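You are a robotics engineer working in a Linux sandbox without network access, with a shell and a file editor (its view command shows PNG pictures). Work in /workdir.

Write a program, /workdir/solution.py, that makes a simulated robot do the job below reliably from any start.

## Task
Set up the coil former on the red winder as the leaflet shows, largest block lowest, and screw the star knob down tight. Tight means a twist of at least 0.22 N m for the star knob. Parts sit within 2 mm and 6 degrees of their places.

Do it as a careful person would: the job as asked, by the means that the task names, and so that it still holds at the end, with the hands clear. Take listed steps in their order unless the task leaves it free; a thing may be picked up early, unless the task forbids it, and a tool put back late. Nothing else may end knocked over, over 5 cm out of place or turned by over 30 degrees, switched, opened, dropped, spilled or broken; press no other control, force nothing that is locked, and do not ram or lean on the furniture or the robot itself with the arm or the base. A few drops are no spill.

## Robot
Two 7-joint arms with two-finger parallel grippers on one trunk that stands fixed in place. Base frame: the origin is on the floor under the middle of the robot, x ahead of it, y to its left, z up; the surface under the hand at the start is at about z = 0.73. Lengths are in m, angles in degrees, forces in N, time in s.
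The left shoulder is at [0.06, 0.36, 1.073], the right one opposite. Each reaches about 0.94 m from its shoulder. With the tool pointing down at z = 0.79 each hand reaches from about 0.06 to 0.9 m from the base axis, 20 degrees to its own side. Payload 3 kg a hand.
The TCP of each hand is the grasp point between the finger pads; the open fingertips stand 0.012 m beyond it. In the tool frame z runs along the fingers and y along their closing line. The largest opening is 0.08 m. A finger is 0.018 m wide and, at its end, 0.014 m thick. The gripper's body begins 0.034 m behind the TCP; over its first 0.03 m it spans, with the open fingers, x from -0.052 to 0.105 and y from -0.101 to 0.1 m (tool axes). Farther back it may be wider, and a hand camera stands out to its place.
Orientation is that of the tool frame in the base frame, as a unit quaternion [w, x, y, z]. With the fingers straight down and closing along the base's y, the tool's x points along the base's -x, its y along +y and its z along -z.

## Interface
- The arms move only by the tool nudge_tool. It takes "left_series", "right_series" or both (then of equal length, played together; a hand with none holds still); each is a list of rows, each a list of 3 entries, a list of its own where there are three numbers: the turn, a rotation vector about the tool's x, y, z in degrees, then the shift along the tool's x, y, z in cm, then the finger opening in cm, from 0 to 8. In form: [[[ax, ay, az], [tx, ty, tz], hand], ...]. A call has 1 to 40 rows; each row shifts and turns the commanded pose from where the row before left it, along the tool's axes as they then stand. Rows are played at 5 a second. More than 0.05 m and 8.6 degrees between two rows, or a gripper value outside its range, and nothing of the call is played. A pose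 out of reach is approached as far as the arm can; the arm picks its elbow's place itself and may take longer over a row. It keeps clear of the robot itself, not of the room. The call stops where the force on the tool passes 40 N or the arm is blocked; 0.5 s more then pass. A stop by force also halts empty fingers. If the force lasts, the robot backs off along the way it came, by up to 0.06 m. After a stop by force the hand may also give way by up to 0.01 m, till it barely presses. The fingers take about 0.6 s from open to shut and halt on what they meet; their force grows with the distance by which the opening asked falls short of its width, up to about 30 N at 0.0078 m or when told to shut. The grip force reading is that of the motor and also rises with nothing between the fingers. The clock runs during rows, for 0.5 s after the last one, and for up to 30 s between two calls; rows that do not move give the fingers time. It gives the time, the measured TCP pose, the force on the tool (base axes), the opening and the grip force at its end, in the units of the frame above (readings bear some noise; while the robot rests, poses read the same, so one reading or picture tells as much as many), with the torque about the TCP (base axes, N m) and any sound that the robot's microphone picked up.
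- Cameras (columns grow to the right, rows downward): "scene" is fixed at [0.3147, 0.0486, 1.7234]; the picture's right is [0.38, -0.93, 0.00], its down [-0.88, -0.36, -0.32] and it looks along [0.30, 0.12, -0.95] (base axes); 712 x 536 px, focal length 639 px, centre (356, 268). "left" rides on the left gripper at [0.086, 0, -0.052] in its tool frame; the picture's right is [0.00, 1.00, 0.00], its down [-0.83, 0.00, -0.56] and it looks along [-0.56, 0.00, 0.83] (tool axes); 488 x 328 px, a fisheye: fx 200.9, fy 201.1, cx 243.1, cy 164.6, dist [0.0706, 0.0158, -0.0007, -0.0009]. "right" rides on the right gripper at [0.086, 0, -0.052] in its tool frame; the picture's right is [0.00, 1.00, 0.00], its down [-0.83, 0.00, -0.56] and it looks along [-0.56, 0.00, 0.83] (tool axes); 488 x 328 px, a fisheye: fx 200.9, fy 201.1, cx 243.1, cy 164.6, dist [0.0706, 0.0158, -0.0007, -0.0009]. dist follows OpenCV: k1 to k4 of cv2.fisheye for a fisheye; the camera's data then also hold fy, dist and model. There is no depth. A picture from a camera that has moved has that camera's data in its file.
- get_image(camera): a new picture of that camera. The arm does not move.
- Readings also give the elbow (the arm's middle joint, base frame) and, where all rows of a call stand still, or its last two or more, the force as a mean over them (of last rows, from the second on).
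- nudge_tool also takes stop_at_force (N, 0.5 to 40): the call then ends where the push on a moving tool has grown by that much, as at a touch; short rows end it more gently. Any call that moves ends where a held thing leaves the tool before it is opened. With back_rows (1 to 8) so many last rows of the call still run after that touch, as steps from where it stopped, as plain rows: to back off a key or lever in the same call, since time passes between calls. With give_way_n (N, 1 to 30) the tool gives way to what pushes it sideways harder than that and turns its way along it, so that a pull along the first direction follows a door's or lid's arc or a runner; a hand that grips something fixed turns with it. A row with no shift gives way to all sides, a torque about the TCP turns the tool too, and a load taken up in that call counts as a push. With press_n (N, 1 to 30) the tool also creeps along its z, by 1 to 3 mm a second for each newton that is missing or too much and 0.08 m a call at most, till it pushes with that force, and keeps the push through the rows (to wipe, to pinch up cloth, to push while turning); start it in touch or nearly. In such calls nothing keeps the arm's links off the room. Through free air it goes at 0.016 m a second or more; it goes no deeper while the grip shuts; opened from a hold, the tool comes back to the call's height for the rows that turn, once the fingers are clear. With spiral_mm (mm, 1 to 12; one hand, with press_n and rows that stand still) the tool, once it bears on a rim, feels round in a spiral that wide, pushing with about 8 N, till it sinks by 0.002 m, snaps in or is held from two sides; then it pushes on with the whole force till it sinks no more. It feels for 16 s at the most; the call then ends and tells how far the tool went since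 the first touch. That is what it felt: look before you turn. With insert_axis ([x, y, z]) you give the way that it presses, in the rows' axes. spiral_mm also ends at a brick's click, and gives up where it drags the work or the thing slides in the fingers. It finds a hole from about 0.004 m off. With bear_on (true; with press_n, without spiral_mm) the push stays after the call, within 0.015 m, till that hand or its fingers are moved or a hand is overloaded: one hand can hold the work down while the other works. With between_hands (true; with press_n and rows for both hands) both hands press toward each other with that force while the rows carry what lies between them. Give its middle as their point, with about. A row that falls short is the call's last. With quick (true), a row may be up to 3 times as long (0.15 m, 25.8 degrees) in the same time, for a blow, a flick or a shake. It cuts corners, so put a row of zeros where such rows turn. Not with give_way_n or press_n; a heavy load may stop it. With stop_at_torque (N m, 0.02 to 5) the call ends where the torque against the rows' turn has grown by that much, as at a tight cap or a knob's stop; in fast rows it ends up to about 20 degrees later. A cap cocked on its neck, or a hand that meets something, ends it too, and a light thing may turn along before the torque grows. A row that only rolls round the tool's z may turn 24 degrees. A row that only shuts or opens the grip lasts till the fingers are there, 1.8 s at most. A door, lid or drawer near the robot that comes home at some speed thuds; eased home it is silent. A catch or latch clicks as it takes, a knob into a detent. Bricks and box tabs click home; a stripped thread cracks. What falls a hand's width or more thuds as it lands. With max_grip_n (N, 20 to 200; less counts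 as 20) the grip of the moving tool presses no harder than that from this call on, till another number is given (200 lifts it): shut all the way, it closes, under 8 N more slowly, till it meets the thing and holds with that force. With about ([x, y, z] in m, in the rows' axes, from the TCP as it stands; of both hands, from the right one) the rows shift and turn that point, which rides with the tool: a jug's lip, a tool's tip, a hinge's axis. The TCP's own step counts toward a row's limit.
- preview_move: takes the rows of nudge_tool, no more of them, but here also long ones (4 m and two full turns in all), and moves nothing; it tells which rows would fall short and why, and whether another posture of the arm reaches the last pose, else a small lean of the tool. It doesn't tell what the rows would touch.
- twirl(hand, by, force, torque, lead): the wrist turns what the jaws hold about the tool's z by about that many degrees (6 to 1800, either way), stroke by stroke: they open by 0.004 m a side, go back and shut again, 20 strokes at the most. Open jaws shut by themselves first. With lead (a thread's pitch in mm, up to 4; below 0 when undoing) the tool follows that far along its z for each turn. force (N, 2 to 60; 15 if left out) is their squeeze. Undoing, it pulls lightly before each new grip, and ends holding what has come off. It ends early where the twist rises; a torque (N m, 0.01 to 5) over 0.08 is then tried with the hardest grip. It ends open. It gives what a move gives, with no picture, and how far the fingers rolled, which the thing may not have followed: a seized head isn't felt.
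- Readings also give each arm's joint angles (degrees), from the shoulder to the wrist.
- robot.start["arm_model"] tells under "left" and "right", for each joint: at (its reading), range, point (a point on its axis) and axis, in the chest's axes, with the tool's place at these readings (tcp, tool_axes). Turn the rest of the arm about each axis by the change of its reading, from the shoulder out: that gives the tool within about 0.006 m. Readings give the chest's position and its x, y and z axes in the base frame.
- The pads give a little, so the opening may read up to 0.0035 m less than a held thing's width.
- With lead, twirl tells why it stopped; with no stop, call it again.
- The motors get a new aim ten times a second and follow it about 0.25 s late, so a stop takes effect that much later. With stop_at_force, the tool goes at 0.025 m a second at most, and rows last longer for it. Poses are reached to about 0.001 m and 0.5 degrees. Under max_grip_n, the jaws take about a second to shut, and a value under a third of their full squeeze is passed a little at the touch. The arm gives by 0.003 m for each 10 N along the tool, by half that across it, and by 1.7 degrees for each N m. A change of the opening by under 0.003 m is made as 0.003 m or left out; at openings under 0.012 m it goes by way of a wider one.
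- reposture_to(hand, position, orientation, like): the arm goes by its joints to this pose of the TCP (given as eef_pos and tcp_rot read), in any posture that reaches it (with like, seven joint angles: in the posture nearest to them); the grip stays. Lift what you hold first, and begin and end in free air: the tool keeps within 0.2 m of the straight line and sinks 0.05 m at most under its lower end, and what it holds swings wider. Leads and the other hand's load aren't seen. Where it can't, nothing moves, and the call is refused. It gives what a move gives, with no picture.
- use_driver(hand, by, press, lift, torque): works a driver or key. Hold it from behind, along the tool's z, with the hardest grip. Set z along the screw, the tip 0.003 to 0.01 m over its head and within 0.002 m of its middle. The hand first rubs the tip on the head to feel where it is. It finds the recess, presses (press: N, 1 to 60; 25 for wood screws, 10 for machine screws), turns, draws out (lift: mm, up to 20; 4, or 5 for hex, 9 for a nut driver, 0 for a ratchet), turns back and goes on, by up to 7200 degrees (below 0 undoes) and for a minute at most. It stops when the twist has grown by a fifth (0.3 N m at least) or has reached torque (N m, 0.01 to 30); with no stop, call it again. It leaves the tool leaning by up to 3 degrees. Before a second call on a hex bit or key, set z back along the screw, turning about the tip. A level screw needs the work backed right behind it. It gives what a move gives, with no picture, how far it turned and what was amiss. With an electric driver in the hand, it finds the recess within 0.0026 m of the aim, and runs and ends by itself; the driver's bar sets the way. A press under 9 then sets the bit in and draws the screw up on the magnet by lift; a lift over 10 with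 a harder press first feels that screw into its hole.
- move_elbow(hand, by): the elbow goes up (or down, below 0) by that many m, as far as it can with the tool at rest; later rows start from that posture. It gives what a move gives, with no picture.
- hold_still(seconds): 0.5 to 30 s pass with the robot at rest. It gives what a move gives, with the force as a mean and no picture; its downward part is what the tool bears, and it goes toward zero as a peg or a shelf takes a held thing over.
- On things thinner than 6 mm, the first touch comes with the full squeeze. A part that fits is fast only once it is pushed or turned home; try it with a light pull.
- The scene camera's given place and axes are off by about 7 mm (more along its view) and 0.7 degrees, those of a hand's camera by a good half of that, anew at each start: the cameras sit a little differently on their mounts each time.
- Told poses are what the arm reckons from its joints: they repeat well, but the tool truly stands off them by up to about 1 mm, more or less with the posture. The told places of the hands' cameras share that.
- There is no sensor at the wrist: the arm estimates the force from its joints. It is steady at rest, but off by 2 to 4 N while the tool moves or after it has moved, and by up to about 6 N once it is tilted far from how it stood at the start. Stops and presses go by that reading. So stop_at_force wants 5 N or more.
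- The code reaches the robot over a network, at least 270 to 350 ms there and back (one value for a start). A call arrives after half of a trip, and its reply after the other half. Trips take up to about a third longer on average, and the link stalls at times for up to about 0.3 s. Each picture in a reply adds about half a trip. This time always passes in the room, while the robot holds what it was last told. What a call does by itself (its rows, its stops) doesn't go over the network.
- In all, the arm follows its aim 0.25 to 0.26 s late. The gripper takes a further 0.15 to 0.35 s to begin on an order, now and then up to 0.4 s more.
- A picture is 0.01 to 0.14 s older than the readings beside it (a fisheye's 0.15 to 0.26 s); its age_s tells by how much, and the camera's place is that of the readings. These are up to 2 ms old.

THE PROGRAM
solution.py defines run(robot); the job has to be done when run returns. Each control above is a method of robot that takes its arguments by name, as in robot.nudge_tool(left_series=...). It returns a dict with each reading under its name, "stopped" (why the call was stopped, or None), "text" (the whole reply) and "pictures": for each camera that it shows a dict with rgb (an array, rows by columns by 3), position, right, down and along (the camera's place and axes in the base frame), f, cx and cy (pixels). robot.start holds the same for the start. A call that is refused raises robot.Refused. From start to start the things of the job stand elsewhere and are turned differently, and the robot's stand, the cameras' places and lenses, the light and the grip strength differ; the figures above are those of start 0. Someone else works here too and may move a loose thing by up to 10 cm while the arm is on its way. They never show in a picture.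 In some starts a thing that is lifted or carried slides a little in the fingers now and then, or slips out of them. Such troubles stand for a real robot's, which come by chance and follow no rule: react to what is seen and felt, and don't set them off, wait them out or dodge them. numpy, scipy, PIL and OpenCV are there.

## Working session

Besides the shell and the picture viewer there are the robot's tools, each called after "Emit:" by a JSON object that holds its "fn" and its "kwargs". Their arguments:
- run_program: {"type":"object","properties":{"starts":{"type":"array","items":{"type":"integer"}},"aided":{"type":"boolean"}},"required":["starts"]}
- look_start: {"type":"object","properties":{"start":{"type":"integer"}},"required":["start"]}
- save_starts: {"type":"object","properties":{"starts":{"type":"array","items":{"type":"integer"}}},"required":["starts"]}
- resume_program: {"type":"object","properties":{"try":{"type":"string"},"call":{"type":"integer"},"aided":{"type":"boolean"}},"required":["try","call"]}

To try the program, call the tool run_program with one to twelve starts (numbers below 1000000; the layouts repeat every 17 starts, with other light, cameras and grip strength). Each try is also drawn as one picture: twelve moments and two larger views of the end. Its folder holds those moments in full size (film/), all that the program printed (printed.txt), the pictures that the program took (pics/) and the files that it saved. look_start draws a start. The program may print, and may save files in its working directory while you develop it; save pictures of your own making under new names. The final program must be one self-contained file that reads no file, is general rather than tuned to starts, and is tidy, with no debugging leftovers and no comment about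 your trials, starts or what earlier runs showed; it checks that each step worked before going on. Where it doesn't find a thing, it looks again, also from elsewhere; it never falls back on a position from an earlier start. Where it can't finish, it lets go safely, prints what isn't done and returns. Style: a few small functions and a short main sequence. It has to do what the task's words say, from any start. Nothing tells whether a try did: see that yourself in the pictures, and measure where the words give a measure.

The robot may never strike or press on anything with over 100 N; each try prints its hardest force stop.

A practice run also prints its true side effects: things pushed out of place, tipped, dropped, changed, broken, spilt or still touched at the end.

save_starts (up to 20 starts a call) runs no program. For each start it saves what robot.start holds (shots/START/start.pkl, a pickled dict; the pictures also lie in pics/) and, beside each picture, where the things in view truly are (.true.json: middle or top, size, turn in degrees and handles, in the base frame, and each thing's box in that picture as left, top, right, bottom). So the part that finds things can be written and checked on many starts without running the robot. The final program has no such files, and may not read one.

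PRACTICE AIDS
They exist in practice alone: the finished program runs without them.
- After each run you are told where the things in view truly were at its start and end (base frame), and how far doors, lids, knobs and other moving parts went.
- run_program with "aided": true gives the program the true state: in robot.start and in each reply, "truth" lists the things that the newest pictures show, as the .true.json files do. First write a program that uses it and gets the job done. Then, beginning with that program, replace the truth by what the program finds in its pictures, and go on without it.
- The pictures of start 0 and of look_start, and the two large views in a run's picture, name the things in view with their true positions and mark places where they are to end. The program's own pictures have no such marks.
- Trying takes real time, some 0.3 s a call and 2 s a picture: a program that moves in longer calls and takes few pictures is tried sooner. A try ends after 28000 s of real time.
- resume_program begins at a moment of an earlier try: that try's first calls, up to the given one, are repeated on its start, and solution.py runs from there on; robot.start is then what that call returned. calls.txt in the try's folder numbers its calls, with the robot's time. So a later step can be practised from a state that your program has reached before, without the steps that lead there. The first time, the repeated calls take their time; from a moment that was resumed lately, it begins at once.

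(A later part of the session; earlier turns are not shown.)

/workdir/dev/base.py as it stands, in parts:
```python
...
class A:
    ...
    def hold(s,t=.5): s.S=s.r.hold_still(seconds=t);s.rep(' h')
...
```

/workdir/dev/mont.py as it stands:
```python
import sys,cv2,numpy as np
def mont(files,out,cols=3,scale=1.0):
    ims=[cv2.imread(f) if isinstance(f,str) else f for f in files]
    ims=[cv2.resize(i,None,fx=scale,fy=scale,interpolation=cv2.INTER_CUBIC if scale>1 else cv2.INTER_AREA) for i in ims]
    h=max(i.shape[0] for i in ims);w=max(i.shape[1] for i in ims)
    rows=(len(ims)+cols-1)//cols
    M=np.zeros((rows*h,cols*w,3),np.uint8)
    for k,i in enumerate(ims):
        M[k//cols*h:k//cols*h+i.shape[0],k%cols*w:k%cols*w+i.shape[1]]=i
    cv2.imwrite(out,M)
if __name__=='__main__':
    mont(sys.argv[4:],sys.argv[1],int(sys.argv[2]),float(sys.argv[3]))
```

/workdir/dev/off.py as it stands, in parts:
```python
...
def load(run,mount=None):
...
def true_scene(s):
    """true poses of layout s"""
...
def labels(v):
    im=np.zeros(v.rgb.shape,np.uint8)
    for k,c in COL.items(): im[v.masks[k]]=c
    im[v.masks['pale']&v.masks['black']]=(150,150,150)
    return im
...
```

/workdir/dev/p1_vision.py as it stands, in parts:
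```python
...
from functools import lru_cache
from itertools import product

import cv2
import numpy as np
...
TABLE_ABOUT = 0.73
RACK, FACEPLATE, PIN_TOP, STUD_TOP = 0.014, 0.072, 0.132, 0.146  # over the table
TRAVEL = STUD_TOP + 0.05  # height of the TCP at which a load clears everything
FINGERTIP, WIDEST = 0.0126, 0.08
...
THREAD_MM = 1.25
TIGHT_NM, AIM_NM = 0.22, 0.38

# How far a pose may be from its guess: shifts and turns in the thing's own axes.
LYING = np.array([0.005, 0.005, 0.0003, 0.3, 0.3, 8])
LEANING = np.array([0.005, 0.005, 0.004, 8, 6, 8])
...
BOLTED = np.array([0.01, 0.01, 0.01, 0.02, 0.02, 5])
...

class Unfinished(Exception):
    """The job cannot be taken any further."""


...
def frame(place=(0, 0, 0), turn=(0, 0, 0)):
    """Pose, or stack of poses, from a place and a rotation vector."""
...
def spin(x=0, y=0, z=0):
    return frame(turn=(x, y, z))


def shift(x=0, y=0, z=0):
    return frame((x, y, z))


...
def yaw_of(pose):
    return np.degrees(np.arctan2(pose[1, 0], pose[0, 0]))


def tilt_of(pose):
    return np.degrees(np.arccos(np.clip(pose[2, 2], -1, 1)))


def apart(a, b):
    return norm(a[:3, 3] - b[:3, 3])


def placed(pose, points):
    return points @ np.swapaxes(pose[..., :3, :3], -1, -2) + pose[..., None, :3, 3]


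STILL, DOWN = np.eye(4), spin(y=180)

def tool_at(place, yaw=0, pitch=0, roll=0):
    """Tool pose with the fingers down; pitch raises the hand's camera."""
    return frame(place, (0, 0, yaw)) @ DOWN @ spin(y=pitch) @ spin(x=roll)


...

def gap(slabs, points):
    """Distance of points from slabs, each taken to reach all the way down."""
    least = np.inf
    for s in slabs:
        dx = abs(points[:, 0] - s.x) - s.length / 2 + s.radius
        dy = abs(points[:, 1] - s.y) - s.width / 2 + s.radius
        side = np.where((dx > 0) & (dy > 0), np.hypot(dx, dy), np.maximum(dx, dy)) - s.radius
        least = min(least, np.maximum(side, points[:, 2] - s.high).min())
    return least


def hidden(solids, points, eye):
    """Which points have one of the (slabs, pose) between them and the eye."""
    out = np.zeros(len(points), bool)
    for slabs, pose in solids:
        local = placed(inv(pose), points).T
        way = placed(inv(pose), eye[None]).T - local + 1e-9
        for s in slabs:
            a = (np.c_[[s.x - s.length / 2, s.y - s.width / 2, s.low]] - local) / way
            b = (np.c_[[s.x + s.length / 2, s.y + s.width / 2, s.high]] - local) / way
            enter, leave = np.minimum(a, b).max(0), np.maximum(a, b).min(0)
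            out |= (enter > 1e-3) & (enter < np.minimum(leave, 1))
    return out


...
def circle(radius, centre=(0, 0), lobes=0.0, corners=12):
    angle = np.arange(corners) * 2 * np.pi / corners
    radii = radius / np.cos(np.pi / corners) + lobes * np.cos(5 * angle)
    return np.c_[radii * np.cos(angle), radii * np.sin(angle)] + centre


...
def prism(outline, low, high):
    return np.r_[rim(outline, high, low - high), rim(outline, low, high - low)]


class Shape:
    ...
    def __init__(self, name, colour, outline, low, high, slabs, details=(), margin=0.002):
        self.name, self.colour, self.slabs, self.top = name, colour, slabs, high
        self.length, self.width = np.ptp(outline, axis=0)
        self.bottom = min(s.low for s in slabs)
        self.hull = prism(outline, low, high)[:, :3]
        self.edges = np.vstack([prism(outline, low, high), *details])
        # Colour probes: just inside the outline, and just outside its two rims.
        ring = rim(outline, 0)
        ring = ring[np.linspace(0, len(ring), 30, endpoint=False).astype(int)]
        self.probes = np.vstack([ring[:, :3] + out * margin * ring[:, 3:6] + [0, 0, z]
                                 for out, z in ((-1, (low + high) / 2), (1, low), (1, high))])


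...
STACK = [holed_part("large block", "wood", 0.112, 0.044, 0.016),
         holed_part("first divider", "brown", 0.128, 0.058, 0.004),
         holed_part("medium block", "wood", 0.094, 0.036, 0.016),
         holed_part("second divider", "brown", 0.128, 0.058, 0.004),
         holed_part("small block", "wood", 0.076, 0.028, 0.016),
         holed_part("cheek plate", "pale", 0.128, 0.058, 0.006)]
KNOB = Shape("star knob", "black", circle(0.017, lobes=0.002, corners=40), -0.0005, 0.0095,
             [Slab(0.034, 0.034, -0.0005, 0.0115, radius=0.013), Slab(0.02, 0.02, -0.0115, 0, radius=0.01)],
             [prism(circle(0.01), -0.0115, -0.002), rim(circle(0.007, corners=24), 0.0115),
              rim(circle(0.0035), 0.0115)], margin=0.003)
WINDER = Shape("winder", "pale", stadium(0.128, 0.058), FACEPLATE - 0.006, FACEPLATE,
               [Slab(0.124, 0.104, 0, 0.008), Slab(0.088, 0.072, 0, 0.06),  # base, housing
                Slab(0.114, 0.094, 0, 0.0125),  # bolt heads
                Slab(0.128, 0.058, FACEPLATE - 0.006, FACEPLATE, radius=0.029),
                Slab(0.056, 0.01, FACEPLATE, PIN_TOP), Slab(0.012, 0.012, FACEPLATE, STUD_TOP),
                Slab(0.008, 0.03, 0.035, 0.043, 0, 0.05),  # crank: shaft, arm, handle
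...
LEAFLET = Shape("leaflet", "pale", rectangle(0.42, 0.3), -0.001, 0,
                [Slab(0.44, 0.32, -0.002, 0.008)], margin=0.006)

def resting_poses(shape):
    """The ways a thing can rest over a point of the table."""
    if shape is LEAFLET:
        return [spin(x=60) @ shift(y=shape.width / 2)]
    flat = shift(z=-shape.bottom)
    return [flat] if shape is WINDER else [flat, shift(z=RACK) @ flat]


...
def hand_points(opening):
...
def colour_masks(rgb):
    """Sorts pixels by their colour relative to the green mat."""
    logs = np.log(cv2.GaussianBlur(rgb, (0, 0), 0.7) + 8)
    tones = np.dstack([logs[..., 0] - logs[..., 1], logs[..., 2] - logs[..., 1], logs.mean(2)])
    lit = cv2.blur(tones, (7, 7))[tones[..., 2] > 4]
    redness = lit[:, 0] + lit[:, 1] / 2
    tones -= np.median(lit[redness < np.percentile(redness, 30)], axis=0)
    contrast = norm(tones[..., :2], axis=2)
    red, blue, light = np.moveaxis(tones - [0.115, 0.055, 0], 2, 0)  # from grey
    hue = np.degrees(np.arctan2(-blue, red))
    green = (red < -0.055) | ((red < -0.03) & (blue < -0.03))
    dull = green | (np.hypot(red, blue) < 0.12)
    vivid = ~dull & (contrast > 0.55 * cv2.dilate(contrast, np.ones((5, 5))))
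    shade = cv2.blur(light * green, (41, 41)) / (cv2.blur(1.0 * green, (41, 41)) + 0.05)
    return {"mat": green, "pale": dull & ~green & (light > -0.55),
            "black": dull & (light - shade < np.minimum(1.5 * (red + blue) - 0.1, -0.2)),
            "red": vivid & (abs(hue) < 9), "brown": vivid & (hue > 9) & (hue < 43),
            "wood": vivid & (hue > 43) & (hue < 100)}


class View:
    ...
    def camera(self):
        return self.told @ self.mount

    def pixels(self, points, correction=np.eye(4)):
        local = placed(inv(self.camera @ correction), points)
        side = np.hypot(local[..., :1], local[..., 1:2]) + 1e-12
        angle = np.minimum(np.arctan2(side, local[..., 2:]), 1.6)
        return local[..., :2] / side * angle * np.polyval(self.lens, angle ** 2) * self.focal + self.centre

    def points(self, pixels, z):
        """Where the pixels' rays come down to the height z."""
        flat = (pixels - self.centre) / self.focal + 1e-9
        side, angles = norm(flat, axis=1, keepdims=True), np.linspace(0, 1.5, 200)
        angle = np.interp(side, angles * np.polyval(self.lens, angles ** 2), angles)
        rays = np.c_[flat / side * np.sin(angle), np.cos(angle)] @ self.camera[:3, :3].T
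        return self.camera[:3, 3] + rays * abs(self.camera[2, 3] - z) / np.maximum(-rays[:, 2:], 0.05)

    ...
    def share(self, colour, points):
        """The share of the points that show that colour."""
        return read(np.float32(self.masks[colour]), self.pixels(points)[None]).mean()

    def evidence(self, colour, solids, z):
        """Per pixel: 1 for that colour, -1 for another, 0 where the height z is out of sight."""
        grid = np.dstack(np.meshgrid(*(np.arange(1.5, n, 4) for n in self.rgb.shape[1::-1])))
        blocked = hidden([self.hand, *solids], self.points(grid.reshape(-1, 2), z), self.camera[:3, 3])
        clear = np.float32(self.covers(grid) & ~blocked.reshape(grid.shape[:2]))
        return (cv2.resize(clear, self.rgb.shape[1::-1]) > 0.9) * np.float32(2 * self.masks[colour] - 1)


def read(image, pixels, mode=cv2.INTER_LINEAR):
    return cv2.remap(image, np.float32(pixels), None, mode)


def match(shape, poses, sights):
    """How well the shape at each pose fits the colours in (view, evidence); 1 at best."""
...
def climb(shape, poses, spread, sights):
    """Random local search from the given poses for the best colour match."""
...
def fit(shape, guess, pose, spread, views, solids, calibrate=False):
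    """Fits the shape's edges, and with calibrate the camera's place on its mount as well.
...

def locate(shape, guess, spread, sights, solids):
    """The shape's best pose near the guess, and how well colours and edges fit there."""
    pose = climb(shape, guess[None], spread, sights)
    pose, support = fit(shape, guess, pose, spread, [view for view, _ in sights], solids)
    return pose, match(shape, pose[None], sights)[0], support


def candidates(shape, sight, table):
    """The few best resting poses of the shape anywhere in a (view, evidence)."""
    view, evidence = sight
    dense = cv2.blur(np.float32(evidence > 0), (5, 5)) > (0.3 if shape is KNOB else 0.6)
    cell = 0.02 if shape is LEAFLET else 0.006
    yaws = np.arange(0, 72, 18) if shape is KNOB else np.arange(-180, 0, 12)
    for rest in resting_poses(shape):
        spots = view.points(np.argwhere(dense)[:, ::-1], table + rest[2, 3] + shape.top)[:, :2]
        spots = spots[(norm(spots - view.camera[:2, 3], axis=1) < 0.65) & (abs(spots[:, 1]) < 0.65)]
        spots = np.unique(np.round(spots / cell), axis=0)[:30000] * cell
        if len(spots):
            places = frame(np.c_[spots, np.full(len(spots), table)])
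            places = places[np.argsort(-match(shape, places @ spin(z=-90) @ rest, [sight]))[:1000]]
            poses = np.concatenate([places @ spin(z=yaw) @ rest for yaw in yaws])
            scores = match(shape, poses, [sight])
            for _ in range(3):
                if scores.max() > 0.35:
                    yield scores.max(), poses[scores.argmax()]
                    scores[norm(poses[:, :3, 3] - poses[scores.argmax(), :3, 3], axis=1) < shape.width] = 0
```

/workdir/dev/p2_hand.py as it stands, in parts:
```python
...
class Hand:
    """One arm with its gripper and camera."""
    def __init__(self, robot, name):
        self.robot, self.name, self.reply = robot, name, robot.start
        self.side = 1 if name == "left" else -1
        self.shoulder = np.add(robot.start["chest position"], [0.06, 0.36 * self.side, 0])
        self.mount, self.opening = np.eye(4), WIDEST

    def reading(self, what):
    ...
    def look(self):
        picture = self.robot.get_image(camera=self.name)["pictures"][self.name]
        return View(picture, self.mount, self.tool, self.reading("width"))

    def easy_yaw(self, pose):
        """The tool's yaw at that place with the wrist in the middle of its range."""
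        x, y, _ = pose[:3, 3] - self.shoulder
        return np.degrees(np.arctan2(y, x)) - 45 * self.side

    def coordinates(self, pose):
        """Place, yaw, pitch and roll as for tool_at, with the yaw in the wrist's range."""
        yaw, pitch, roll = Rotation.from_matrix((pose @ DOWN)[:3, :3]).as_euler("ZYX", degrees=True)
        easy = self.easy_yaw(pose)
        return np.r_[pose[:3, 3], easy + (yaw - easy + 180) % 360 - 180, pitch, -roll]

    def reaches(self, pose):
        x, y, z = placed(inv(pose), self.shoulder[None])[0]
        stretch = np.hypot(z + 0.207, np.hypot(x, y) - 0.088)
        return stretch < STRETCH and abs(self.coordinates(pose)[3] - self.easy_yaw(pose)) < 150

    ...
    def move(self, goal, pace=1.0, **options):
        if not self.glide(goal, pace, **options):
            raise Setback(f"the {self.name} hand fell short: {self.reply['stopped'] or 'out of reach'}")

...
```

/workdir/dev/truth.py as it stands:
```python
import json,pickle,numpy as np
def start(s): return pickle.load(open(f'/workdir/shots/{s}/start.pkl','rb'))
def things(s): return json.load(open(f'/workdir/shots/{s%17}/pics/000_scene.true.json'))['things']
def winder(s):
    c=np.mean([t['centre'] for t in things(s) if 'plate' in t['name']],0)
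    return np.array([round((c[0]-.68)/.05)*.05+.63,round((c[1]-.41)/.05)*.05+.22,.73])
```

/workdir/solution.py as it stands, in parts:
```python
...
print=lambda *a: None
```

```bash
cd /workdir/dev && python3 - <<'E'
s=open('p1_vision.py').read()
a=s.index('def gap(');b=s.index('def hidden(')
s=s[:a]+'''def gap(solids, points, rising=True):
    """Least distance of points from the (slabs, pose); with rising, on their way up as well."""
    least = 1.0
    for slabs, pose in solids:
        x, y, z = placed(inv(pose), points).T
        for s in slabs:
            dx, dy = abs(x - s.x) - s.length / 2 + s.radius, abs(y - s.y) - s.width / 2 + s.radius
            side = np.where((dx > 0) & (dy > 0), np.sqrt(dx * dx + dy * dy), np.maximum(dx, dy)) - s.radius
            over = z - s.high if rising else np.maximum(z - s.high, s.low - z)
            least = min(least, np.maximum(side, over).min())
    return least


'''+s[b:]
s=s.replace('''def tool_at(''','''def at_height(pose, z):
    return shift(z=z - pose[2, 3]) @ pose


def tool_at(''')
a=s.index('def locate(');b=s.index('def candidates(')
s=s[:a]+'''def showing(shape, pose, sights):
    """The three nearest sights in which the shape at that pose would show."""
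    shares = [abs(read(evidence, view.pixels(placed(pose, shape.probes))[None])).mean() for view, evidence in sights]
    plain = [sight for sight, share in zip(sights, shares) if share > (0.2 if shape is LEAFLET else 0.45)]
    return sorted(plain, key=lambda sight: apart(sight[0].camera, pose))[:3]


def locate(shape, guess, spread, sights, solids):
    """The shape's best pose near the guess, as (score, pose); the right thing scores over SURE."""
    pose = climb(shape, guess[None], spread, sights)
    pose, support = fit(shape, guess, pose, spread, [view for view, _ in sights], solids)
    return (2 * support + match(shape, pose[None], sights)[0]) / 3, pose


'''+s[b:]
s+='''

def calibrate(shape, spot, spread, views, solids):
    """From views all round a thing near the spot, fits the camera's place and the thing's pose."""
    sights = [(view, view.evidence(shape.colour, solids, spot[2] + shape.top)) for view in views]
    near, mount = np.arange(-0.06, 0.06, 0.008), views[0].mount
    mount[:] = STILL
    places = frame([spot + [x, y, 0] for x, y in product(near, near)])
    pose = climb(shape, np.concatenate([places @ spin(z=yaw) for yaw in range(-180, 0, 12)]), spread, sights)
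    # A camera off its place sees the thing displaced, in a direction that turns with the hand.
    seeming = np.hstack([climb(shape, pose[None], LYING, [sight])[:2, 3] for sight in sights])
    effects = np.vstack([np.c_[np.eye(2), -view.camera[:2, :3]] for view in views])
    pose[:2, 3], mount[:3, 3] = np.split(np.linalg.lstsq(effects, seeming, rcond=0.2)[0], [2])
    pose = climb(shape, pose[None], spread / 3, sights)
    for _ in range(2):
        pose, support = fit(shape, at_height(pose, spot[2]), pose, spread, views, solids, calibrate=True)
    return pose, support
'''
s=s.replace("TIGHT_NM, AIM_NM = 0.22, 0.38\n","TIGHT_NM, AIM_NM = 0.22, 0.4\nSURE = 0.71\n")
s=s.replace('''        self.hull = prism(outline, low, high)[:, :3]
''','''        self.hull = prism(outline, self.bottom, max(s.high for s in slabs))[:, :3]
''')
open('p1_vision.py','w').write(s)
s=open('p2_hand.py').read()
s=s.replace('''        self.mount, self.opening = np.eye(4), WIDEST
''','''        self.parked = tool_at([0.35, 0.5 * self.side, 1.05])
        self.mount, self.calibrated = np.eye(4), False
        self.opening, self.load = WIDEST, None  # load: the held thing's pose in tool axes
''')
open('p2_hand.py','w').write(s)
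E
cat > p3_bench.py <<'E'


# ------------------------------------------------------------------- bench

class Bench:
    """The two hands, and what is known about the things on the table."""

    def __init__(self, robot):
        self.left, self.right = self.hands = Hand(robot, "left"), Hand(robot, "right")
        self.table, self.places, self.overviews = TABLE_ABOUT, {}, []
        self.loose = [LEAFLET, *STACK, KNOB]

    def solids(self, without=()):
        return [(shape.slabs, pose) for shape, pose in self.places.items() if shape not in without]

    def sights(self, shape, views, z):
        return [(view, view.evidence(shape.colour, self.solids(self.loose), z)) for view in views]

    def locate(self, shape, guess, spread, views):
        return locate(shape, guess, spread, self.sights(shape, views, guess[2, 3]), self.solids(self.loose))

    def seat(self, shape):
        """Where a thing belongs on the winder."""
        below = STACK[:[*STACK, KNOB].index(shape)]
        return self.places[WINDER] @ shift(z=FACEPLATE + sum(s.top - s.bottom for s in below) - shape.bottom)

    def travel(self, hand, goal):
        """Takes the hand to the goal, or over it, high enough to clear everything."""
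        safe, pace = self.table + TRAVEL, 1 if hand.load is None else 0.7
        if hand.tool[2, 3] < safe - 0.005:
            hand.move(at_height(hand.tool, safe), pace / 2)
        hand.move(at_height(goal, max(safe, goal[2, 3])), pace)

    def call_in(self, hand):
        """Parks the other hand, to give this one room."""
        for other in self.hands:
            if other is not hand and apart(other.tool, other.parked) > 0.02:
                self.travel(other, other.parked)

    def look_at(self, hand, spot, turn=0, pitch=0, height=TRAVEL):
        """A view from over the spot, or from as near to it as the hand can safely get."""
        self.call_in(hand)
        goal = tool_at([*spot[:2], self.table + height], hand.easy_yaw(shift(*spot)) + turn * hand.side, pitch)
        swept = prism(circle(0.12), 0.03, 0.1)[:, :3]
        for _ in range(60):
            if not hand.reaches(goal) or gap(self.solids(), swept + goal[:3, 3]) < 0.02:
                goal[:2, 3] += 0.03 * (hand.shoulder + [0.3, 0, 0] - goal[:3, 3])[:2]
        self.travel(hand, goal)
        return hand.look()

    def review(self, views):
        """Forgets the loose things that the views show to be gone."""
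        for shape in [shape for shape in self.loose if shape in self.places]:
            pose = self.places[shape]
            sights = showing(shape, pose, self.sights(shape, views, self.table))
            if sights and apart(sights[0][0].camera, pose) < 0.45 and match(shape, pose[None], sights)[0] < 0.25:
                del self.places[shape]

    def search(self, views):
        """Looks for the missing things in the views; the best fits get their places first."""
        finds = []
        for shape in [shape for shape in self.loose if shape not in self.places]:
            sights, tried = self.sights(shape, views, self.table), []
            guesses = [guess for sight in sights for guess in candidates(shape, sight, self.table)]
            for _, guess in sorted(guesses, key=first, reverse=True):
                near = showing(shape, guess, sights)
                fresh = all(apart(guess, other) > 0.01 for other in tried)
                if fresh and len(near) > 1 and match(shape, guess[None], near)[0] > 0.3:
                    tried.append(guess)
                    spread = LEANING if shape is LEAFLET else LYING
                    finds.append((*locate(shape, guess, spread, near, self.solids(self.loose)), shape))
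        for score, pose, shape in sorted(finds, key=first, reverse=True):
            if score > SURE and shape not in self.places and all(apart(pose, p) > 0.025 for p in self.places.values()):
                self.places[shape] = pose

    def find(self, shape, spot):
        """Looks round the spot, and then all over the table, until the thing is found."""
        for spot in [spot, self.places[WINDER][:3, 3], *LOOKOUTS]:
            views = []
            for turn in (20, -100, 110):
                if shape not in self.places:
                    views.append(self.look_at(self.left, spot, turn, height=TRAVEL + 0.02))
                    self.review(views[-1:])
                    self.search(views)
        if shape not in self.places:
            raise Unfinished(f"the {shape.name} is nowhere to be seen")

    def look_round(self, hand, spot):
        stations = (-115, 0), (-35, 0), (-35, 25), (50, -15), (50, 25), (120, 0)
        return [self.look_at(hand, spot, turn, pitch) for turn, pitch in stations]

    def survey(self):
        """Finds the winder, calibrates the left camera on it, and finds the loose things."""
        self.overviews = [self.look_at(self.left, spot, 60, height=0.27) for spot in LOOKOUTS[:3]]
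        patches = [view.patch("red", self.table + 0.02) for view in self.overviews]
        for _, spot in sorted(patches, key=first, reverse=True):
            views = self.look_round(self.left, spot + [0.03, 0, 0])
            pose, support = calibrate(WINDER, spot + [0.03, 0, -0.02], BOLTED, views, [])
            if support > SURE:
                break
        else:
            raise Unfinished("the red winder is nowhere to be seen")
        handle = np.linspace([0.052, 0.075, 0.03], [0.052, 0.1, 0.03], 9)
        self.places[WINDER] = max(pose, pose @ spin(z=180),
                                  key=lambda p: sum(view.share("black", placed(p, handle)) for view in views))
        self.table, self.left.calibrated = pose[2, 3], True
        self.search(self.overviews + views[::5])
E
cat > p4_plan.py <<'E'


# ---------------------------------------------------------------- planning

Grip = namedtuple("Grip", "cost hand tool opening slide")


def grip_styles(shape):
    """Ways to take hold, the plainest first: (cost, offset along the thing, yaw, pitch, roll)."""
    if shape is KNOB:
        holds = [(yaw % 36 / 18, 0, yaw) for yaw in range(0, 360, 18)]
    else:
        skews = [0, 7, -7, 14, -14, 25, -25] + [35, -35, 45, -45] * (shape.width < 0.05)
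        offsets = np.linspace(-1, 1, 7) * (shape.length - shape.width) / 2
        holds = [(60 * abs(offset) + (abs(skew) / 14) ** 1.3, offset, skew + half)
                 for offset, skew, half in product(offsets, skews, (0, 180))] + [(4, 0, 90), (4, 0, 270)]
    return sorted((cost + abs(pitch) / 16 + abs(roll) / 4, offset, yaw, pitch, roll) for cost, offset, yaw in holds
                  for pitch, roll in product(range(-32, 33, 8), range(-12, 13, 4)))


def grip_pose(shape, place, table, offset, yaw, pitch, roll):
    """The tool's pose for a style of grip and the span it has to straddle; None if it wouldn't hold."""
    lean, nod = np.sin(np.radians([abs(roll), abs(pitch)]))
    top, height = place[2, 3] + shape.top, shape.top - shape.bottom
    floor = table + (0.0065 if top - height > table + 0.004 else 0.0008)
    tips = max(top - (0.0125 if shape is KNOB else 0.0085) - shape.width / 2 * lean,
               floor + (shape.width / 2 + 0.02) * lean + 0.009 * nod)
    middle = placed(place, np.array([[offset, 0, 0]]))[0]
    tool = tool_at([*middle[:2], tips], yaw_of(place) + yaw, pitch, roll) @ shift(z=-FINGERTIP)
    x, y, _ = placed(inv(tool) @ place, shape.hull).T
    y = y[abs(x) < 0.012]
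    if top - tips - shape.width / 2 * lean > min(0.005, height / 2) and np.ptp(y) < WIDEST - 0.0035:
        return tool @ shift(y=(y.min() + y.max()) / 2), np.ptp(y)


def slides_out(bench, shape):
    """The shortest level shifts after which a thing can be lifted straight up."""
    hull, others = placed(bench.places[shape], shape.hull), bench.solids([shape])
    roof = hull[hull[:, 2] > hull[:, 2].mean()] + [0, 0, 0.003]
    if gap(others, roof) > 0.002:
        return [np.zeros(3)]
    ways, tight = [], min(gap(others, hull, rising=False), 0.002) - 0.0005
    for direction in np.c_[circle(1, corners=24), np.zeros(24)]:
        for slide in np.outer(np.arange(0.005, 0.1, 0.005), direction):
            if gap(others, hull + slide, rising=False) < tight:
                break
            if gap(others, roof + slide) > 0.005:
                ways.append(slide)
                break
    return sorted(ways, key=norm)


def plan_grip(bench, shape, hands):
    """The plainest grip that one of the hands can reach with room to spare, or None."""
    place, slides, best = bench.places[shape], slides_out(bench, shape), None
    others = [solid for solid in bench.solids([shape]) if gap([solid], place[None, :3, 3]) < 0.2]
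    for cost, *style in grip_styles(shape):
        if best and cost > best.cost:
            break
        tool, span = grip_pose(shape, place, bench.table, *style) or (None, 0)
        able = [hand for hand in hands if span and hand.reaches(tool)]
        for play in (0.018, 0.008) if able else ():
            opening = min(round(span + play, 3), WIDEST)
            body = placed(tool, hand_points(opening))
            room = gap(others, body)
            total = cost + 3 * (able[0] is bench.right) + 300 * max(0.009 - room, 0) + 60 * (0.018 - play)
            if room > 0.0015 and not (best and total >= best.cost):
                best = next((Grip(total, able[0], tool, opening, slide) for slide in slides
                             if able[0].reaches(shift(*slide) @ tool)
                             and min(gap(others, body + slide * part) for part in (0.5, 1)) > 0.0015), best)
    return best


def plan_rest(bench, hand, shape):
    """The tool's pose for laying the held thing on bare mat, in easy reach of the left hand."""
    patch, options = np.c_[np.r_[circle(0.04), circle(0.08)], np.zeros(24)], []
    under = np.r_[hand_points(WIDEST), placed(hand.load, shape.hull)]
    level = frame(turn=(0, 0, yaw_of(hand.tool @ hand.load))) @ inv(hand.load)
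    for x, y, turn in product(np.arange(0.42, 0.64, 0.03), np.arange(-0.1, 0.4, 0.03), (0, 60, -60, 120, -120)):
        spot = np.array([x, y, bench.table])
        tool = frame(spot, (0, 0, turn)) @ level
        if hand.reaches(tool) and bench.left.reaches(tool_at(spot - [0, 0, 0.05], -60)):
            bare = max(view.share("mat", spot + patch) for view in bench.overviews)
            room = min(gap(bench.solids([shape]), spot[None]), 0.14)
            options.append((bare + 10 * room - apart(tool, hand.tool) / 4 - abs(turn) / 1000, tool))
    tool = max(options, key=first)[1]
    return shift(z=bench.table + 0.002 - placed(tool, under)[:, 2].min()) @ tool


def plan_threading(bench, shape):
    """The left tool's pose with its load seated, and how far short of that the hand has to stop.

    None if the thing has to be gripped anew first.
    """
    hand, seat = bench.left, bench.seat(shape)
    level = inv(hand.load)
    turn = yaw_of(seat) - yaw_of(seat @ level @ DOWN)
    turns = [turn] if shape is KNOB else [0, 180]
    tool = min((seat @ spin(z=turn) @ level for turn in turns),
               key=lambda t: abs(hand.coordinates(t)[3] - hand.easy_yaw(t)))
    body = placed(tool, hand_points(round(shape.width + 0.012, 3)))
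    short = next(z for z in np.arange(0, 0.2, 0.001) if gap(bench.solids([shape]), body + [0, 0, z]) > 0.0025)
    aside, lean = norm((level @ shift(z=0.008))[:2, 3]), tilt_of(level @ DOWN)
    plain = aside < 0.004 and lean < 4 if shape is KNOB else aside < 0.012 and lean < 28
    return (tool, short) if plain and short < 0.028 and hand.reaches(tool) else None
E
python3 - <<'E'
s=open('/workdir/dev/p1_vision.py').read()
s=s.replace("from itertools import product\n","from itertools import product\nfrom operator import itemgetter\n")
s=s.replace("SURE = 0.71\n","SURE = 0.71\nLOOKOUTS = [(0.5, 0.35), (0.5, 0.1), (0.48, -0.12), (0.7, -0.15), (0.7, 0.45), (0.35, -0.3)]\n")
s=s.replace('''class Unfinished(''','''first = itemgetter(0)


class Unfinished(''').replace("0.5])\n\n\nfirst","0.5])\n\nfirst")
s=s.replace('''    def evidence(''','''    def patch(self, colour, z):
        """Area and place, at the height z, of the largest patch of that colour."""
        *_, stats, middles = cv2.connectedComponentsWithStats(cv2.erode(np.uint8(self.masks[colour]), None))
        stats[0] = 0
        return max(zip(stats[:, cv2.CC_STAT_AREA], self.points(middles, z)), key=first)

    def evidence(''')
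open('/workdir/dev/p1_vision.py','w').write(s)
E
cat > t14.py <<'E'
from off import *
from multiprocessing import Pool
class Rb:
    def __init__(s,k): s.start=start(k%17)
def job(s):
    b=Bench(Rb(s));V=load(f'01[12]_start{s}',b.left.mount);T=true_scene(s);it=iter(V[:3]+V[4:10])
    b.look_at=lambda *a,**k: next(it)
    t=time.time();b.survey()
    print(s,round(time.time()-t,1),round(yaw_of(b.places[WINDER])),[round(apart(b.places[k],T[k])*1000,1) if k in b.places and k in T else k in b.places for k in b.loose])
    return {k.name:p for k,p in b.places.items()}
if __name__=='__main__': pickle.dump(Pool(2).map(job,range(17,34)),open('scenes.pkl','wb'))
E
OMP_NUM_THREADS=1 python3 t14.py
cat > t15.py <<'E'
from t14 import *
S=pickle.load(open('scenes.pkl','rb'));N={k.name:k for k in [WINDER,LEAFLET,KNOB,*STACK]}
def bench(s):
    b=Bench(Rb(s));b.places={N[k]:p for k,p in S[s].items()};b.table=b.places[WINDER][2,3];return b
def desc(b,sh,g):
    if g is None: return 'NONE'
    c=g.hand.coordinates(g.tool);rel=inv(b.places[sh])@g.tool@shift(z=FINGERTIP)
    return f"{g.hand.name[0]} c{g.cost:.1f} off{rel[0,3]*1000:.0f} sk{(c[3]-yaw_of(b.places[sh])+90)%180-90:.0f} p{c[4]:.0f} r{c[5]:.0f} o{g.opening*1000:.0f} room{gap(b.solids([sh]),placed(g.tool,hand_points(g.opening)))*1000:.0f} sl{(g.slide[:2]*1000).round()}"
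if __name__=='__main__':
  print(len(hand_points(.05)))
  for s in range(17):
    b=bench(s)
    for sh in [*STACK,KNOB]:
        if sh in b.places:
            t=time.time();g=plan_grip(b,sh,b.hands)
            if g is None or g.cost>.3: print(s,sh.name,desc(b,sh,g),round(time.time()-t,1))
        b.places[sh]=b.seat(sh)
E
OMP_NUM_THREADS=1 python3 t15.py
```

```text
20 9.5 -90 [np.float64(18.1), np.float64(0.2), np.float64(0.2), np.float64(0.6), np.float64(0.4), np.float64(0.6), np.float64(2.6), np.float64(0.8)]
21 8.9 -90 [np.float64(24.5), np.float64(1.6), np.float64(81.2), np.float64(2.1), np.float64(81.5), np.float64(2.9), np.float64(3.1), np.float64(2.1)]
22 9.9 -90 [False, np.float64(1.9), np.float64(1.9), np.float64(1.9), np.float64(2.1), np.float64(1.8), np.float64(2.2), False]
23 9.9 -90 [np.float64(24.1), np.float64(1.4), np.float64(1.2), np.float64(1.3), np.float64(1.3), np.float64(1.3), np.float64(1.8), False]
24 11.4 -90 [np.float64(24.8), np.float64(1.2), np.float64(90.2), np.float64(1.0), np.float64(89.9), np.float64(1.1), np.float64(2.6), np.float64(0.7)]
25 10.6 -90 [np.float64(24.1), np.float64(1.9), np.float64(2.3), np.float64(1.6), np.float64(1.9), np.float64(2.1), np.float64(1.9), np.float64(2.4)]
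32 10.9 -90 [np.float64(26.8), np.float64(2.0), np.float64(94.8), np.float64(2.2), np.float64(98.8), np.float64(2.4), np.float64(2.3), np.float64(1.6)]
33 9.7 -90 [np.float64(24.7), np.float64(0.7), np.float64(98.8), np.float64(2.0), np.float64(99.2), np.float64(0.9), np.float64(1.1), np.float64(0.6)]
17 10.8 -90 [np.float64(24.4), np.float64(2.8), np.float64(93.8), np.float64(2.1), np.float64(96.7), np.float64(2.7), np.float64(1.9), np.float64(2.0)]
18 10.0 -90 [False, np.float64(1.2), np.float64(1.1), np.float64(1.4), np.float64(1.9), np.float64(1.0), np.float64(1.4), np.float64(0.5)]
19 9.2 -90 [np.float64(24.4), np.float64(1.0), np.float64(82.0), np.float64(1.0), np.float64(81.9), np.float64(1.2), np.float64(1.2), np.float64(0.6)]
26 10.8 -90 [False, np.float64(1.1), np.float64(1.1), np.float64(1.6), np.float64(1.7), np.float64(1.1), np.float64(1.9), np.float64(0.7)]
27 10.2 -90 [np.float64(23.4), np.float64(0.6), np.float64(82.2), np.float64(0.8), np.float64(83.2), np.float64(0.8), np.float64(0.9), False]
28 9.2 -90 [np.float64(24.9), np.float64(0.8), np.float64(93.1), np.float64(0.7), np.float64(92.3), np.float64(1.9), np.float64(2.5), np.float64(0.7)]
29 9.5 -90 [np.float64(25.0), np.float64(1.4), np.float64(79.1), np.float64(0.5), np.float64(78.9), np.float64(1.3), np.float64(3.0), np.float64(0.8)]
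30 9.5 -90 [np.float64(20.3), np.float64(2.6), np.float64(0.5), np.float64(1.1), np.float64(0.6), np.float64(2.4), np.float64(1.5), np.float64(1.8)]
31 10.6 -90 [np.float64(27.9), np.float64(1.1), np.float64(97.1), np.float64(1.2), np.float64(98.0), np.float64(1.0), np.float64(1.2), np.float64(1.1)]
1414Traceback (most recent call last):
  File "/workdir/dev/t15.py", line 15, in <module>
    t=time.time();g=plan_grip(b,sh,b.hands)
                    ~~~~~~~~~^^^^^^^^^^^^^^
  File "/workdir/dev/p4_plan.py", line 57, in plan_grip
    for cost, *style in grip_styles(shape):
                        ~~~~~~~~~~~^^^^^^^
  File "/workdir/dev/p4_plan.py", line 13, in grip_styles
    skews = [0, 7, -7, 14, -14, 25, -25] + [35, -35, 45, -45] * (shape.width < 0.05)
                                           ~~~~~~~~~~~~~~~~~~~^~~~~~~~~~~~~~~~~~~~~~
TypeError: can't multiply sequence by non-int of type 'numpy.bool'
```

```bash
cd /workdir/dev && sed -i 's/self.length, self.width = np.ptp(outline, axis=0)/self.length, self.width = np.ptp(outline, axis=0).tolist()/' p1_vision.py && cat > t16.py <<'E'
from t14 import *
M=pickle.load(open('mounts.pkl','rb'));ims=[]
for s,sh in [(18,LEAFLET),(22,LEAFLET),(26,LEAFLET),(22,KNOB),(23,KNOB),(27,KNOB)]:
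    b=Bench(Rb(s));V=load(f'01[12]_start{s}',M[s][0]);T=true_scene(s);b.places[WINDER]=M[s][1];b.table=M[s][1][2,3]
    U=V[:3]+V[4:10:5];si=b.sights(sh,U,b.table);print(s,sh.name,sp(T[sh]),[round(match(sh,T[sh][None],[x])[0],2) for x in si])
    for i,x in enumerate(si):
        for c,g in candidates(sh,x,b.table):
            if apart(g,T[sh])<(.02 if sh is KNOB else .2):
                near=showing(sh,g,si);sc,p=locate(sh,g,LEANING if sh is LEAFLET else LYING,near,b.solids()) if near else (0,None)
                print('  ',i,round(c,2),len(near),near and match(sh,g[None],near),round(sc,2),sp(p))
    v=U[1 if sh is LEAFLET else 3];ims+=[raw(v),labels(v)]
mont(ims,'m1.png',4,1)
E
python3 t16.py | sed 's/np.float..//g'
```

```text
18 leaflet [941. 149. 863.] yaw -85.0 tilt 60.0 [(0.19), (-0.06), (0.09), (0.0), (-0.08)]
   1 0.5 3 [0.52] 0.59 [930.5  71.1 862.3] yaw -85.6 tilt 54.3
   2 0.41 3 [0.29] 0.88 [922.5 145.9 862.9] yaw -86.0 tilt 56.8
   4 0.39 3 [0.4] 0.53 [913.6 209.7 865.6] yaw -104.1 tilt 61.0
22 leaflet [917.  90. 863.] yaw -88.0 tilt 60.0 [(0.09), (-0.09), (0.13), (0.0), (-0.0)]
26 leaflet [960.  95. 863.] yaw -92.0 tilt 60.0 [(0.09), (-0.07), (0.19), (0.0), (-0.11)]
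   1 0.43 3 [0.55] 0.54 [938.1 -33.2 862.2] yaw -93.6 tilt 53.7
22 star knob [747.  83. 742.] yaw -71.0 tilt 0.0 [(0.44), (0.02), (0.34), (0.61), (0.92)]
   0 0.62 3 [0.15] 0.82 [746.2  83.7 739.6] yaw 54.7 tilt 0.0
   4 0.59 2 [0.4] 0.59 [743.6  86.5 753.5] yaw 53.6 tilt 0.0
23 star knob [755. 111. 741.] yaw 108.0 tilt 0.0 [(0.46), (0.48), (0.35), (0.33), (0.43)]
   0 0.64 3 [0.19] 0.72 [754.8 110.5 740.3] yaw 13.9 tilt 0.0
   1 0.57 3 [0.52] 0.7 [754.9 110.1 740.4] yaw 21.7 tilt 0.0
   2 0.41 3 [0.42] 0.7 [755.  110.2 740.4] yaw 21.7 tilt 0.0
   4 0.64 3 [0.54] 0.7 [755.1 110.1 740.4] yaw 12.4 tilt 0.0
27 star knob [665. -43. 741.] yaw -73.0 tilt 0.0 [(0.42), (0.62), (0.54), (0.58), (0.0)]
   0 0.71 3 [0.19] 0.7 [664.5 -43.2 740.8] yaw 53.0 tilt 0.0
   1 0.62 3 [0.47] 0.7 [664.5 -43.3 740.8] yaw 52.7 tilt 0.0
   2 0.62 3 [0.48] 0.7 [664.5 -43.2 740.8] yaw 49.7 tilt 0.0
```

View /workdir/dev/m1.png

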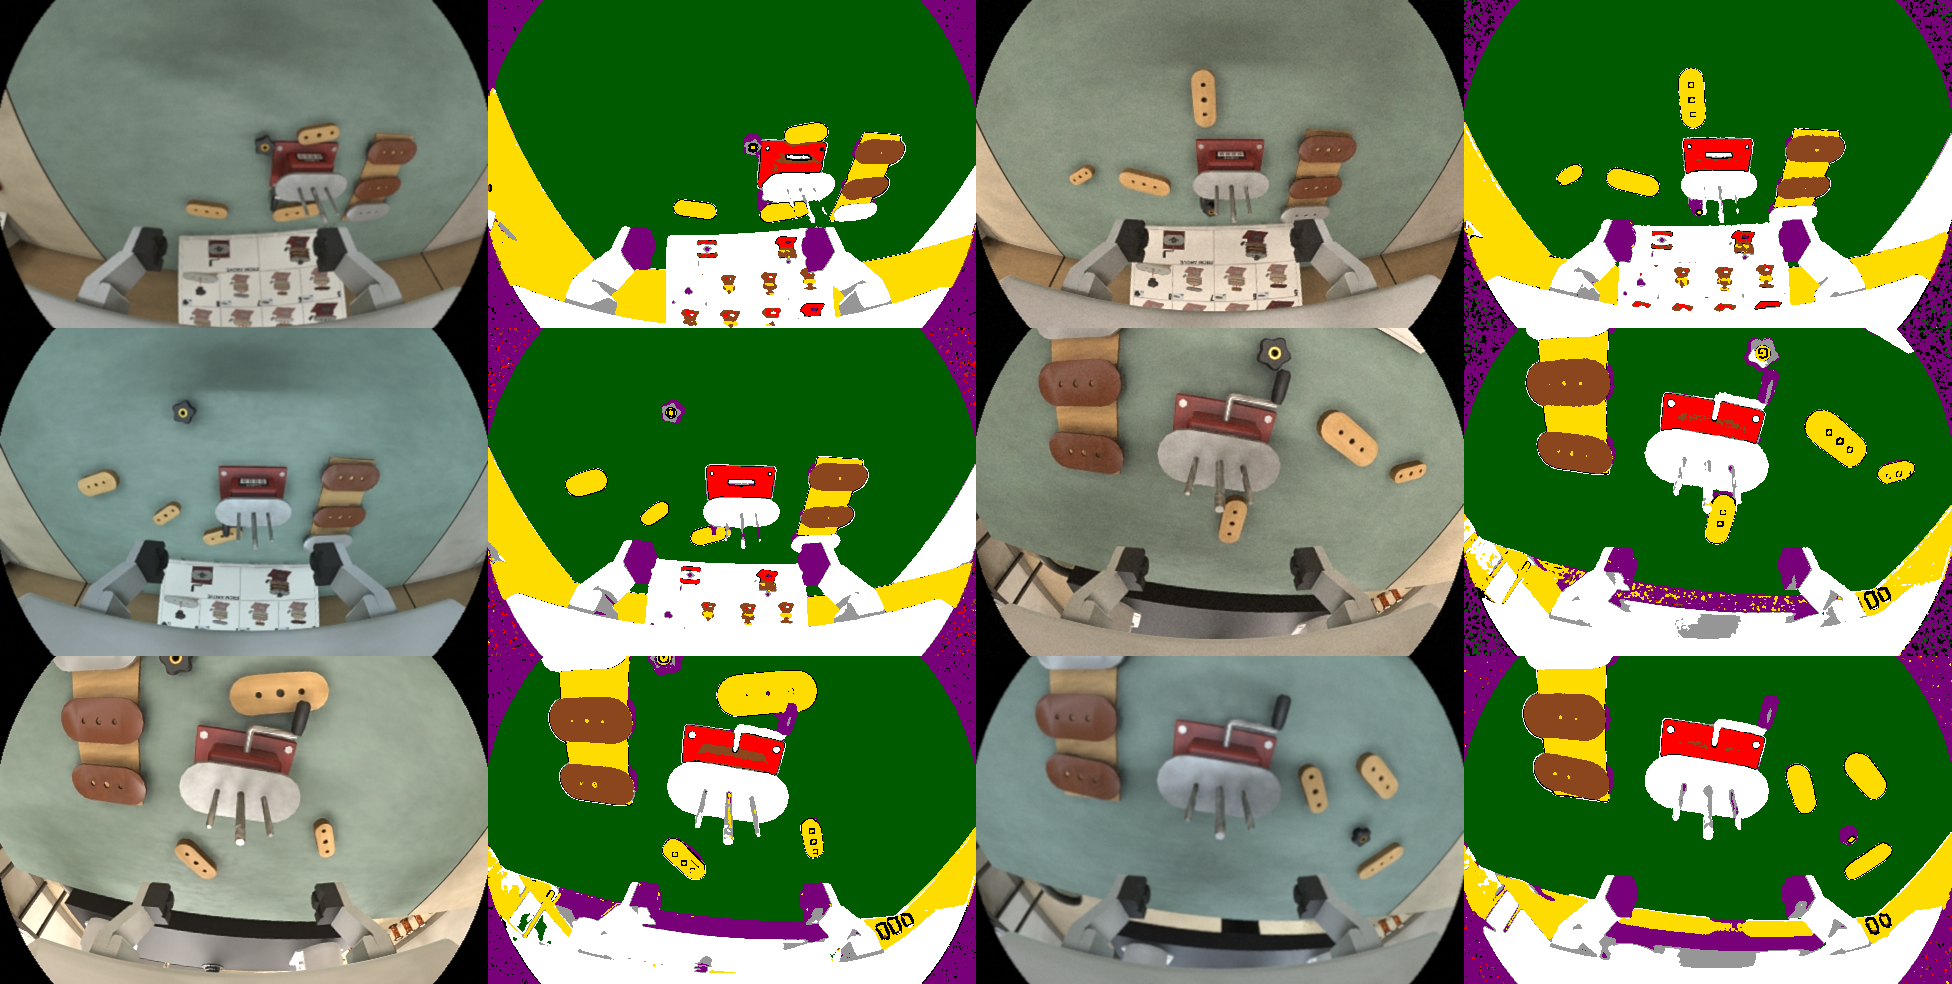

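```bash
cd /workdir/dev && python3 - <<'E'
import pickle,numpy as np
print([round(float(np.degrees(np.arccos(d['leaflet'][2,2]))),1) for d in pickle.load(open('scenes.pkl','rb')) if 'leaflet' in d])
print([round(float(d['leaflet'][2,3]-d['winder'][2,3]),3) for d in pickle.load(open('scenes.pkl','rb')) if 'leaflet' in d])
s=open('p1_vision.py').read()
s=s.replace('''    return {"mat": green, "pale": dull & ~green & (light > -0.55),
            "black": dull & (light - shade < np.minimum(1.5 * (red + blue) - 0.1, -0.2)),
''','''    black = dull & (light - shade < np.minimum(1.5 * (red + blue) - 0.1, -0.2))
    return {"mat": green, "pale": dull & ~green & (light > -0.55),
            "black": cv2.morphologyEx(np.uint8(black), cv2.MORPH_CLOSE, np.ones((7, 7))) > 0,
''')
s=s.replace("return [spin(x=60) @ shift(y=shape.width / 2)]","return [shift(z=0.006) @ spin(x=58) @ shift(y=shape.width / 2)]").replace("margin=0.006","margin=0.012")
s=s.replace("axis=1) < 0.65) &","axis=1) < 0.75) &")
open('p1_vision.py','w').write(s)
s=open('p3_bench.py').read()
s=s.replace("match(shape, guess[None], near)[0] > 0.3:","match(shape, guess[None], near)[0] > 0.15:")
s=s.replace("spot, 60, height=0.27)","spot, 55, 15, 0.27)")
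open('p3_bench.py','w').write(s)
E
sed -i 's/round(apart(b.places\[k\],T\[k\])\*1000,1)/round(float(apart(b.places[k],T[k])*1000),1)/' t14.py; OMP_NUM_THREADS=1 python3 t14.py | grep False;  OMP_NUM_THREADS=1 python3 t15.py
```

```text
[58.3, 60.0, 55.0, 58.9, 59.8, 59.6, 59.9, 58.3, 60.8, 58.2, 59.4, 60.4, 61.4, 59.9]
[0.138, 0.136, 0.136, 0.137, 0.137, 0.138, 0.136, 0.136, 0.139, 0.14, 0.135, 0.139, 0.137, 0.137]
1414
0 cheek plate l c0.4 off-0 sk7 p-0 r-0 o79 room15 sl[0. 0.] 0.0
1 large block l c6.3 off-11 sk35 p8 r-0 o80 room3 sl[0. 0.] 3.2
1 second divider l c2.4 off-0 sk0 p-0 r-0 o66 room3 sl[0. 0.] 0.3
1 small block l c7.1 off-0 sk-90 p-24 r-0 o80 room4 sl[0. 0.] 5.5
1 star knob l c1.5 off0 sk36 p-24 r-0 o54 room14 sl[0. 0.] 0.2
2 large block r c3.0 off-0 sk0 p-0 r-0 o62 room41 sl[0. 0.] 0.3
2 first divider l c1.5 off-0 sk0 p-0 r-0 o66 room6 sl[0. 0.] 0.1
2 medium block r c5.8 off19 sk7 p-16 r-0 o57 room8 sl[-14. -54.] 2.1
2 cheek plate l c4.1 off0 sk-14 p-24 r4 o80 room7 sl[0. 0.] 1.1
2 star knob l c1.2 off-0 sk-0 p-16 r-0 o54 room8 sl[0. 0.] 0.1
3 medium block l c3.9 off0 sk-14 p-24 r-0 o62 room4 sl[0. 0.] 0.2
3 cheek plate l c3.6 off0 sk-25 p24 r-0 o80 room21 sl[0. 0.] 0.1
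4 large block l c0.5 off-0 sk-7 p0 r-0 o65 room9 sl[0. 0.] 0.0
4 first divider l c1.8 off0 sk0 p-0 r-0 o66 room5 sl[0. 0.] 0.1
4 medium block l c0.9 off-0 sk7 p8 r-0 o57 room12 sl[0. 0.] 0.0
4 small block r c3.0 off-0 sk0 p-0 r-0 o46 room119 sl[0. 0.] 0.2
4 star knob l c0.5 off-0 sk0 p-8 r-0 o54 room12 sl[0. 0.] 0.0
5 second divider l c0.6 off-0 sk0 p-0 r-0 o66 room9 sl[0. 0.] 0.0
5 small block l c1.0 off0 sk-0 p-16 r-0 o46 room69 sl[0. 0.] 0.0
5 cheek plate l c2.1 off-12 sk7 p-16 r-0 o79 room11 sl[0. 0.] 0.2
5 star knob l c4.0 off0 sk-18 p8 r4 o55 room4 sl[ 3. 10.] 0.8
6 large block l c5.6 off21 sk35 p8 r-0 o80 room8 sl[25.  0.] 3.0
7 large block l c0.5 off0 sk0 p8 r0 o62 room12 sl[0. 0.] 0.0
7 first divider l c0.6 off-0 sk0 p-0 r-0 o66 room10 sl[0. 0.] 0.0
7 medium block l c1.9 off-0 sk7 p24 r-0 o58 room10 sl[0. 0.] 0.2
7 small block l c1.4 off-16 sk7 p-0 r-0 o48 room10 sl[0. 0.] 0.0
8 cheek plate l c4.6 off1 sk-25 p24 r-4 o80 room40 sl[0. 0.] 0.2
9 large block l c0.5 off-0 sk-0 p-8 r-0 o62 room59 sl[0. 0.] 0.0
9 medium block l c0.5 off0 sk7 p-0 r-0 o57 room9 sl[19.  5.] 0.1
9 second divider l c1.2 off-0 sk0 p-0 r-0 o66 room7 sl[0. 0.] 0.1
10 first divider l c1.7 off-0 sk0 p-0 r-0 o66 room5 sl[0. 0.] 0.1
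10 medium block l c2.0 off-0 sk-0 p-0 r-8 o56 room23 sl[0. 0.] 0.1
10 small block l c0.5 off0 sk0 p8 r-0 o46 room14 sl[0. 0.] 0.0
10 cheek plate l c2.9 off0 sk-7 p24 r-4 o80 room25 sl[0. 0.] 0.1
11 large block l c3.1 off0 sk-25 p16 r-0 o78 room11 sl[0. 0.] 0.7
11 first divider l c0.3 off-0 sk0 p-0 r-0 o76 room8 sl[0. 0.] 0.0
11 small block r c3.0 off0 sk0 p-0 r0 o46 room100 sl[0. 0.] 0.3
11 cheek plate l c0.9 off-0 sk0 p-8 r0 o76 room8 sl[0. 0.] 0.0
11 star knob l c1.0 off-0 sk36 p8 r-0 o54 room7 sl[0. 0.] 0.0
12 large block l c1.9 off-0 sk-14 p8 r-0 o69 room8 sl[0. 0.] 0.1
12 first divider l c2.8 off-0 sk-0 p-0 r-0 o66 room2 sl[0. 0.] 0.4
12 medium block l c2.5 off10 sk-7 p24 r-0 o58 room9 sl[0. 0.] 0.4
13 first divider l c0.9 off-0 sk0 p-0 r-0 o66 room8 sl[0. 0.] 0.0
13 medium block l c2.3 off29 sk0 p8 r-0 o54 room9 sl[0. 0.] 0.4
13 small block l c0.5 off-8 sk0 p-0 r0 o46 room31 sl[0. 0.] 0.0
14 large block l c0.5 off0 sk0 p8 r-0 o62 room13 sl[0. 0.] 0.0
14 first divider l c0.7 off-0 sk0 p-0 r-0 o66 room9 sl[0. 0.] 0.0
14 cheek plate l c1.0 off-0 sk-0 p-0 r-4 o76 room11 sl[0. 0.] 0.0
15 large block l c1.2 off-0 sk14 p-0 r-0 o69 room8 sl[0. 0.] 0.1
15 first divider l c0.7 off-0 sk0 p-0 r-0 o66 room9 sl[0. 0.] 0.0
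15 small block r c3.5 off-0 sk0 p8 r-0 o46 room21 sl[0. 0.] 0.4
15 cheek plate l c2.5 off-0 sk0 p0 r4 o76 room4 sl[0. 0.] 0.4
16 first divider l c1.5 off-0 sk-0 p-0 r-0 o66 room6 sl[0. 0.] 0.1
16 medium block l c1.5 off-0 sk-0 p-24 r-0 o54 room52 sl[0. 0.] 0.0
```

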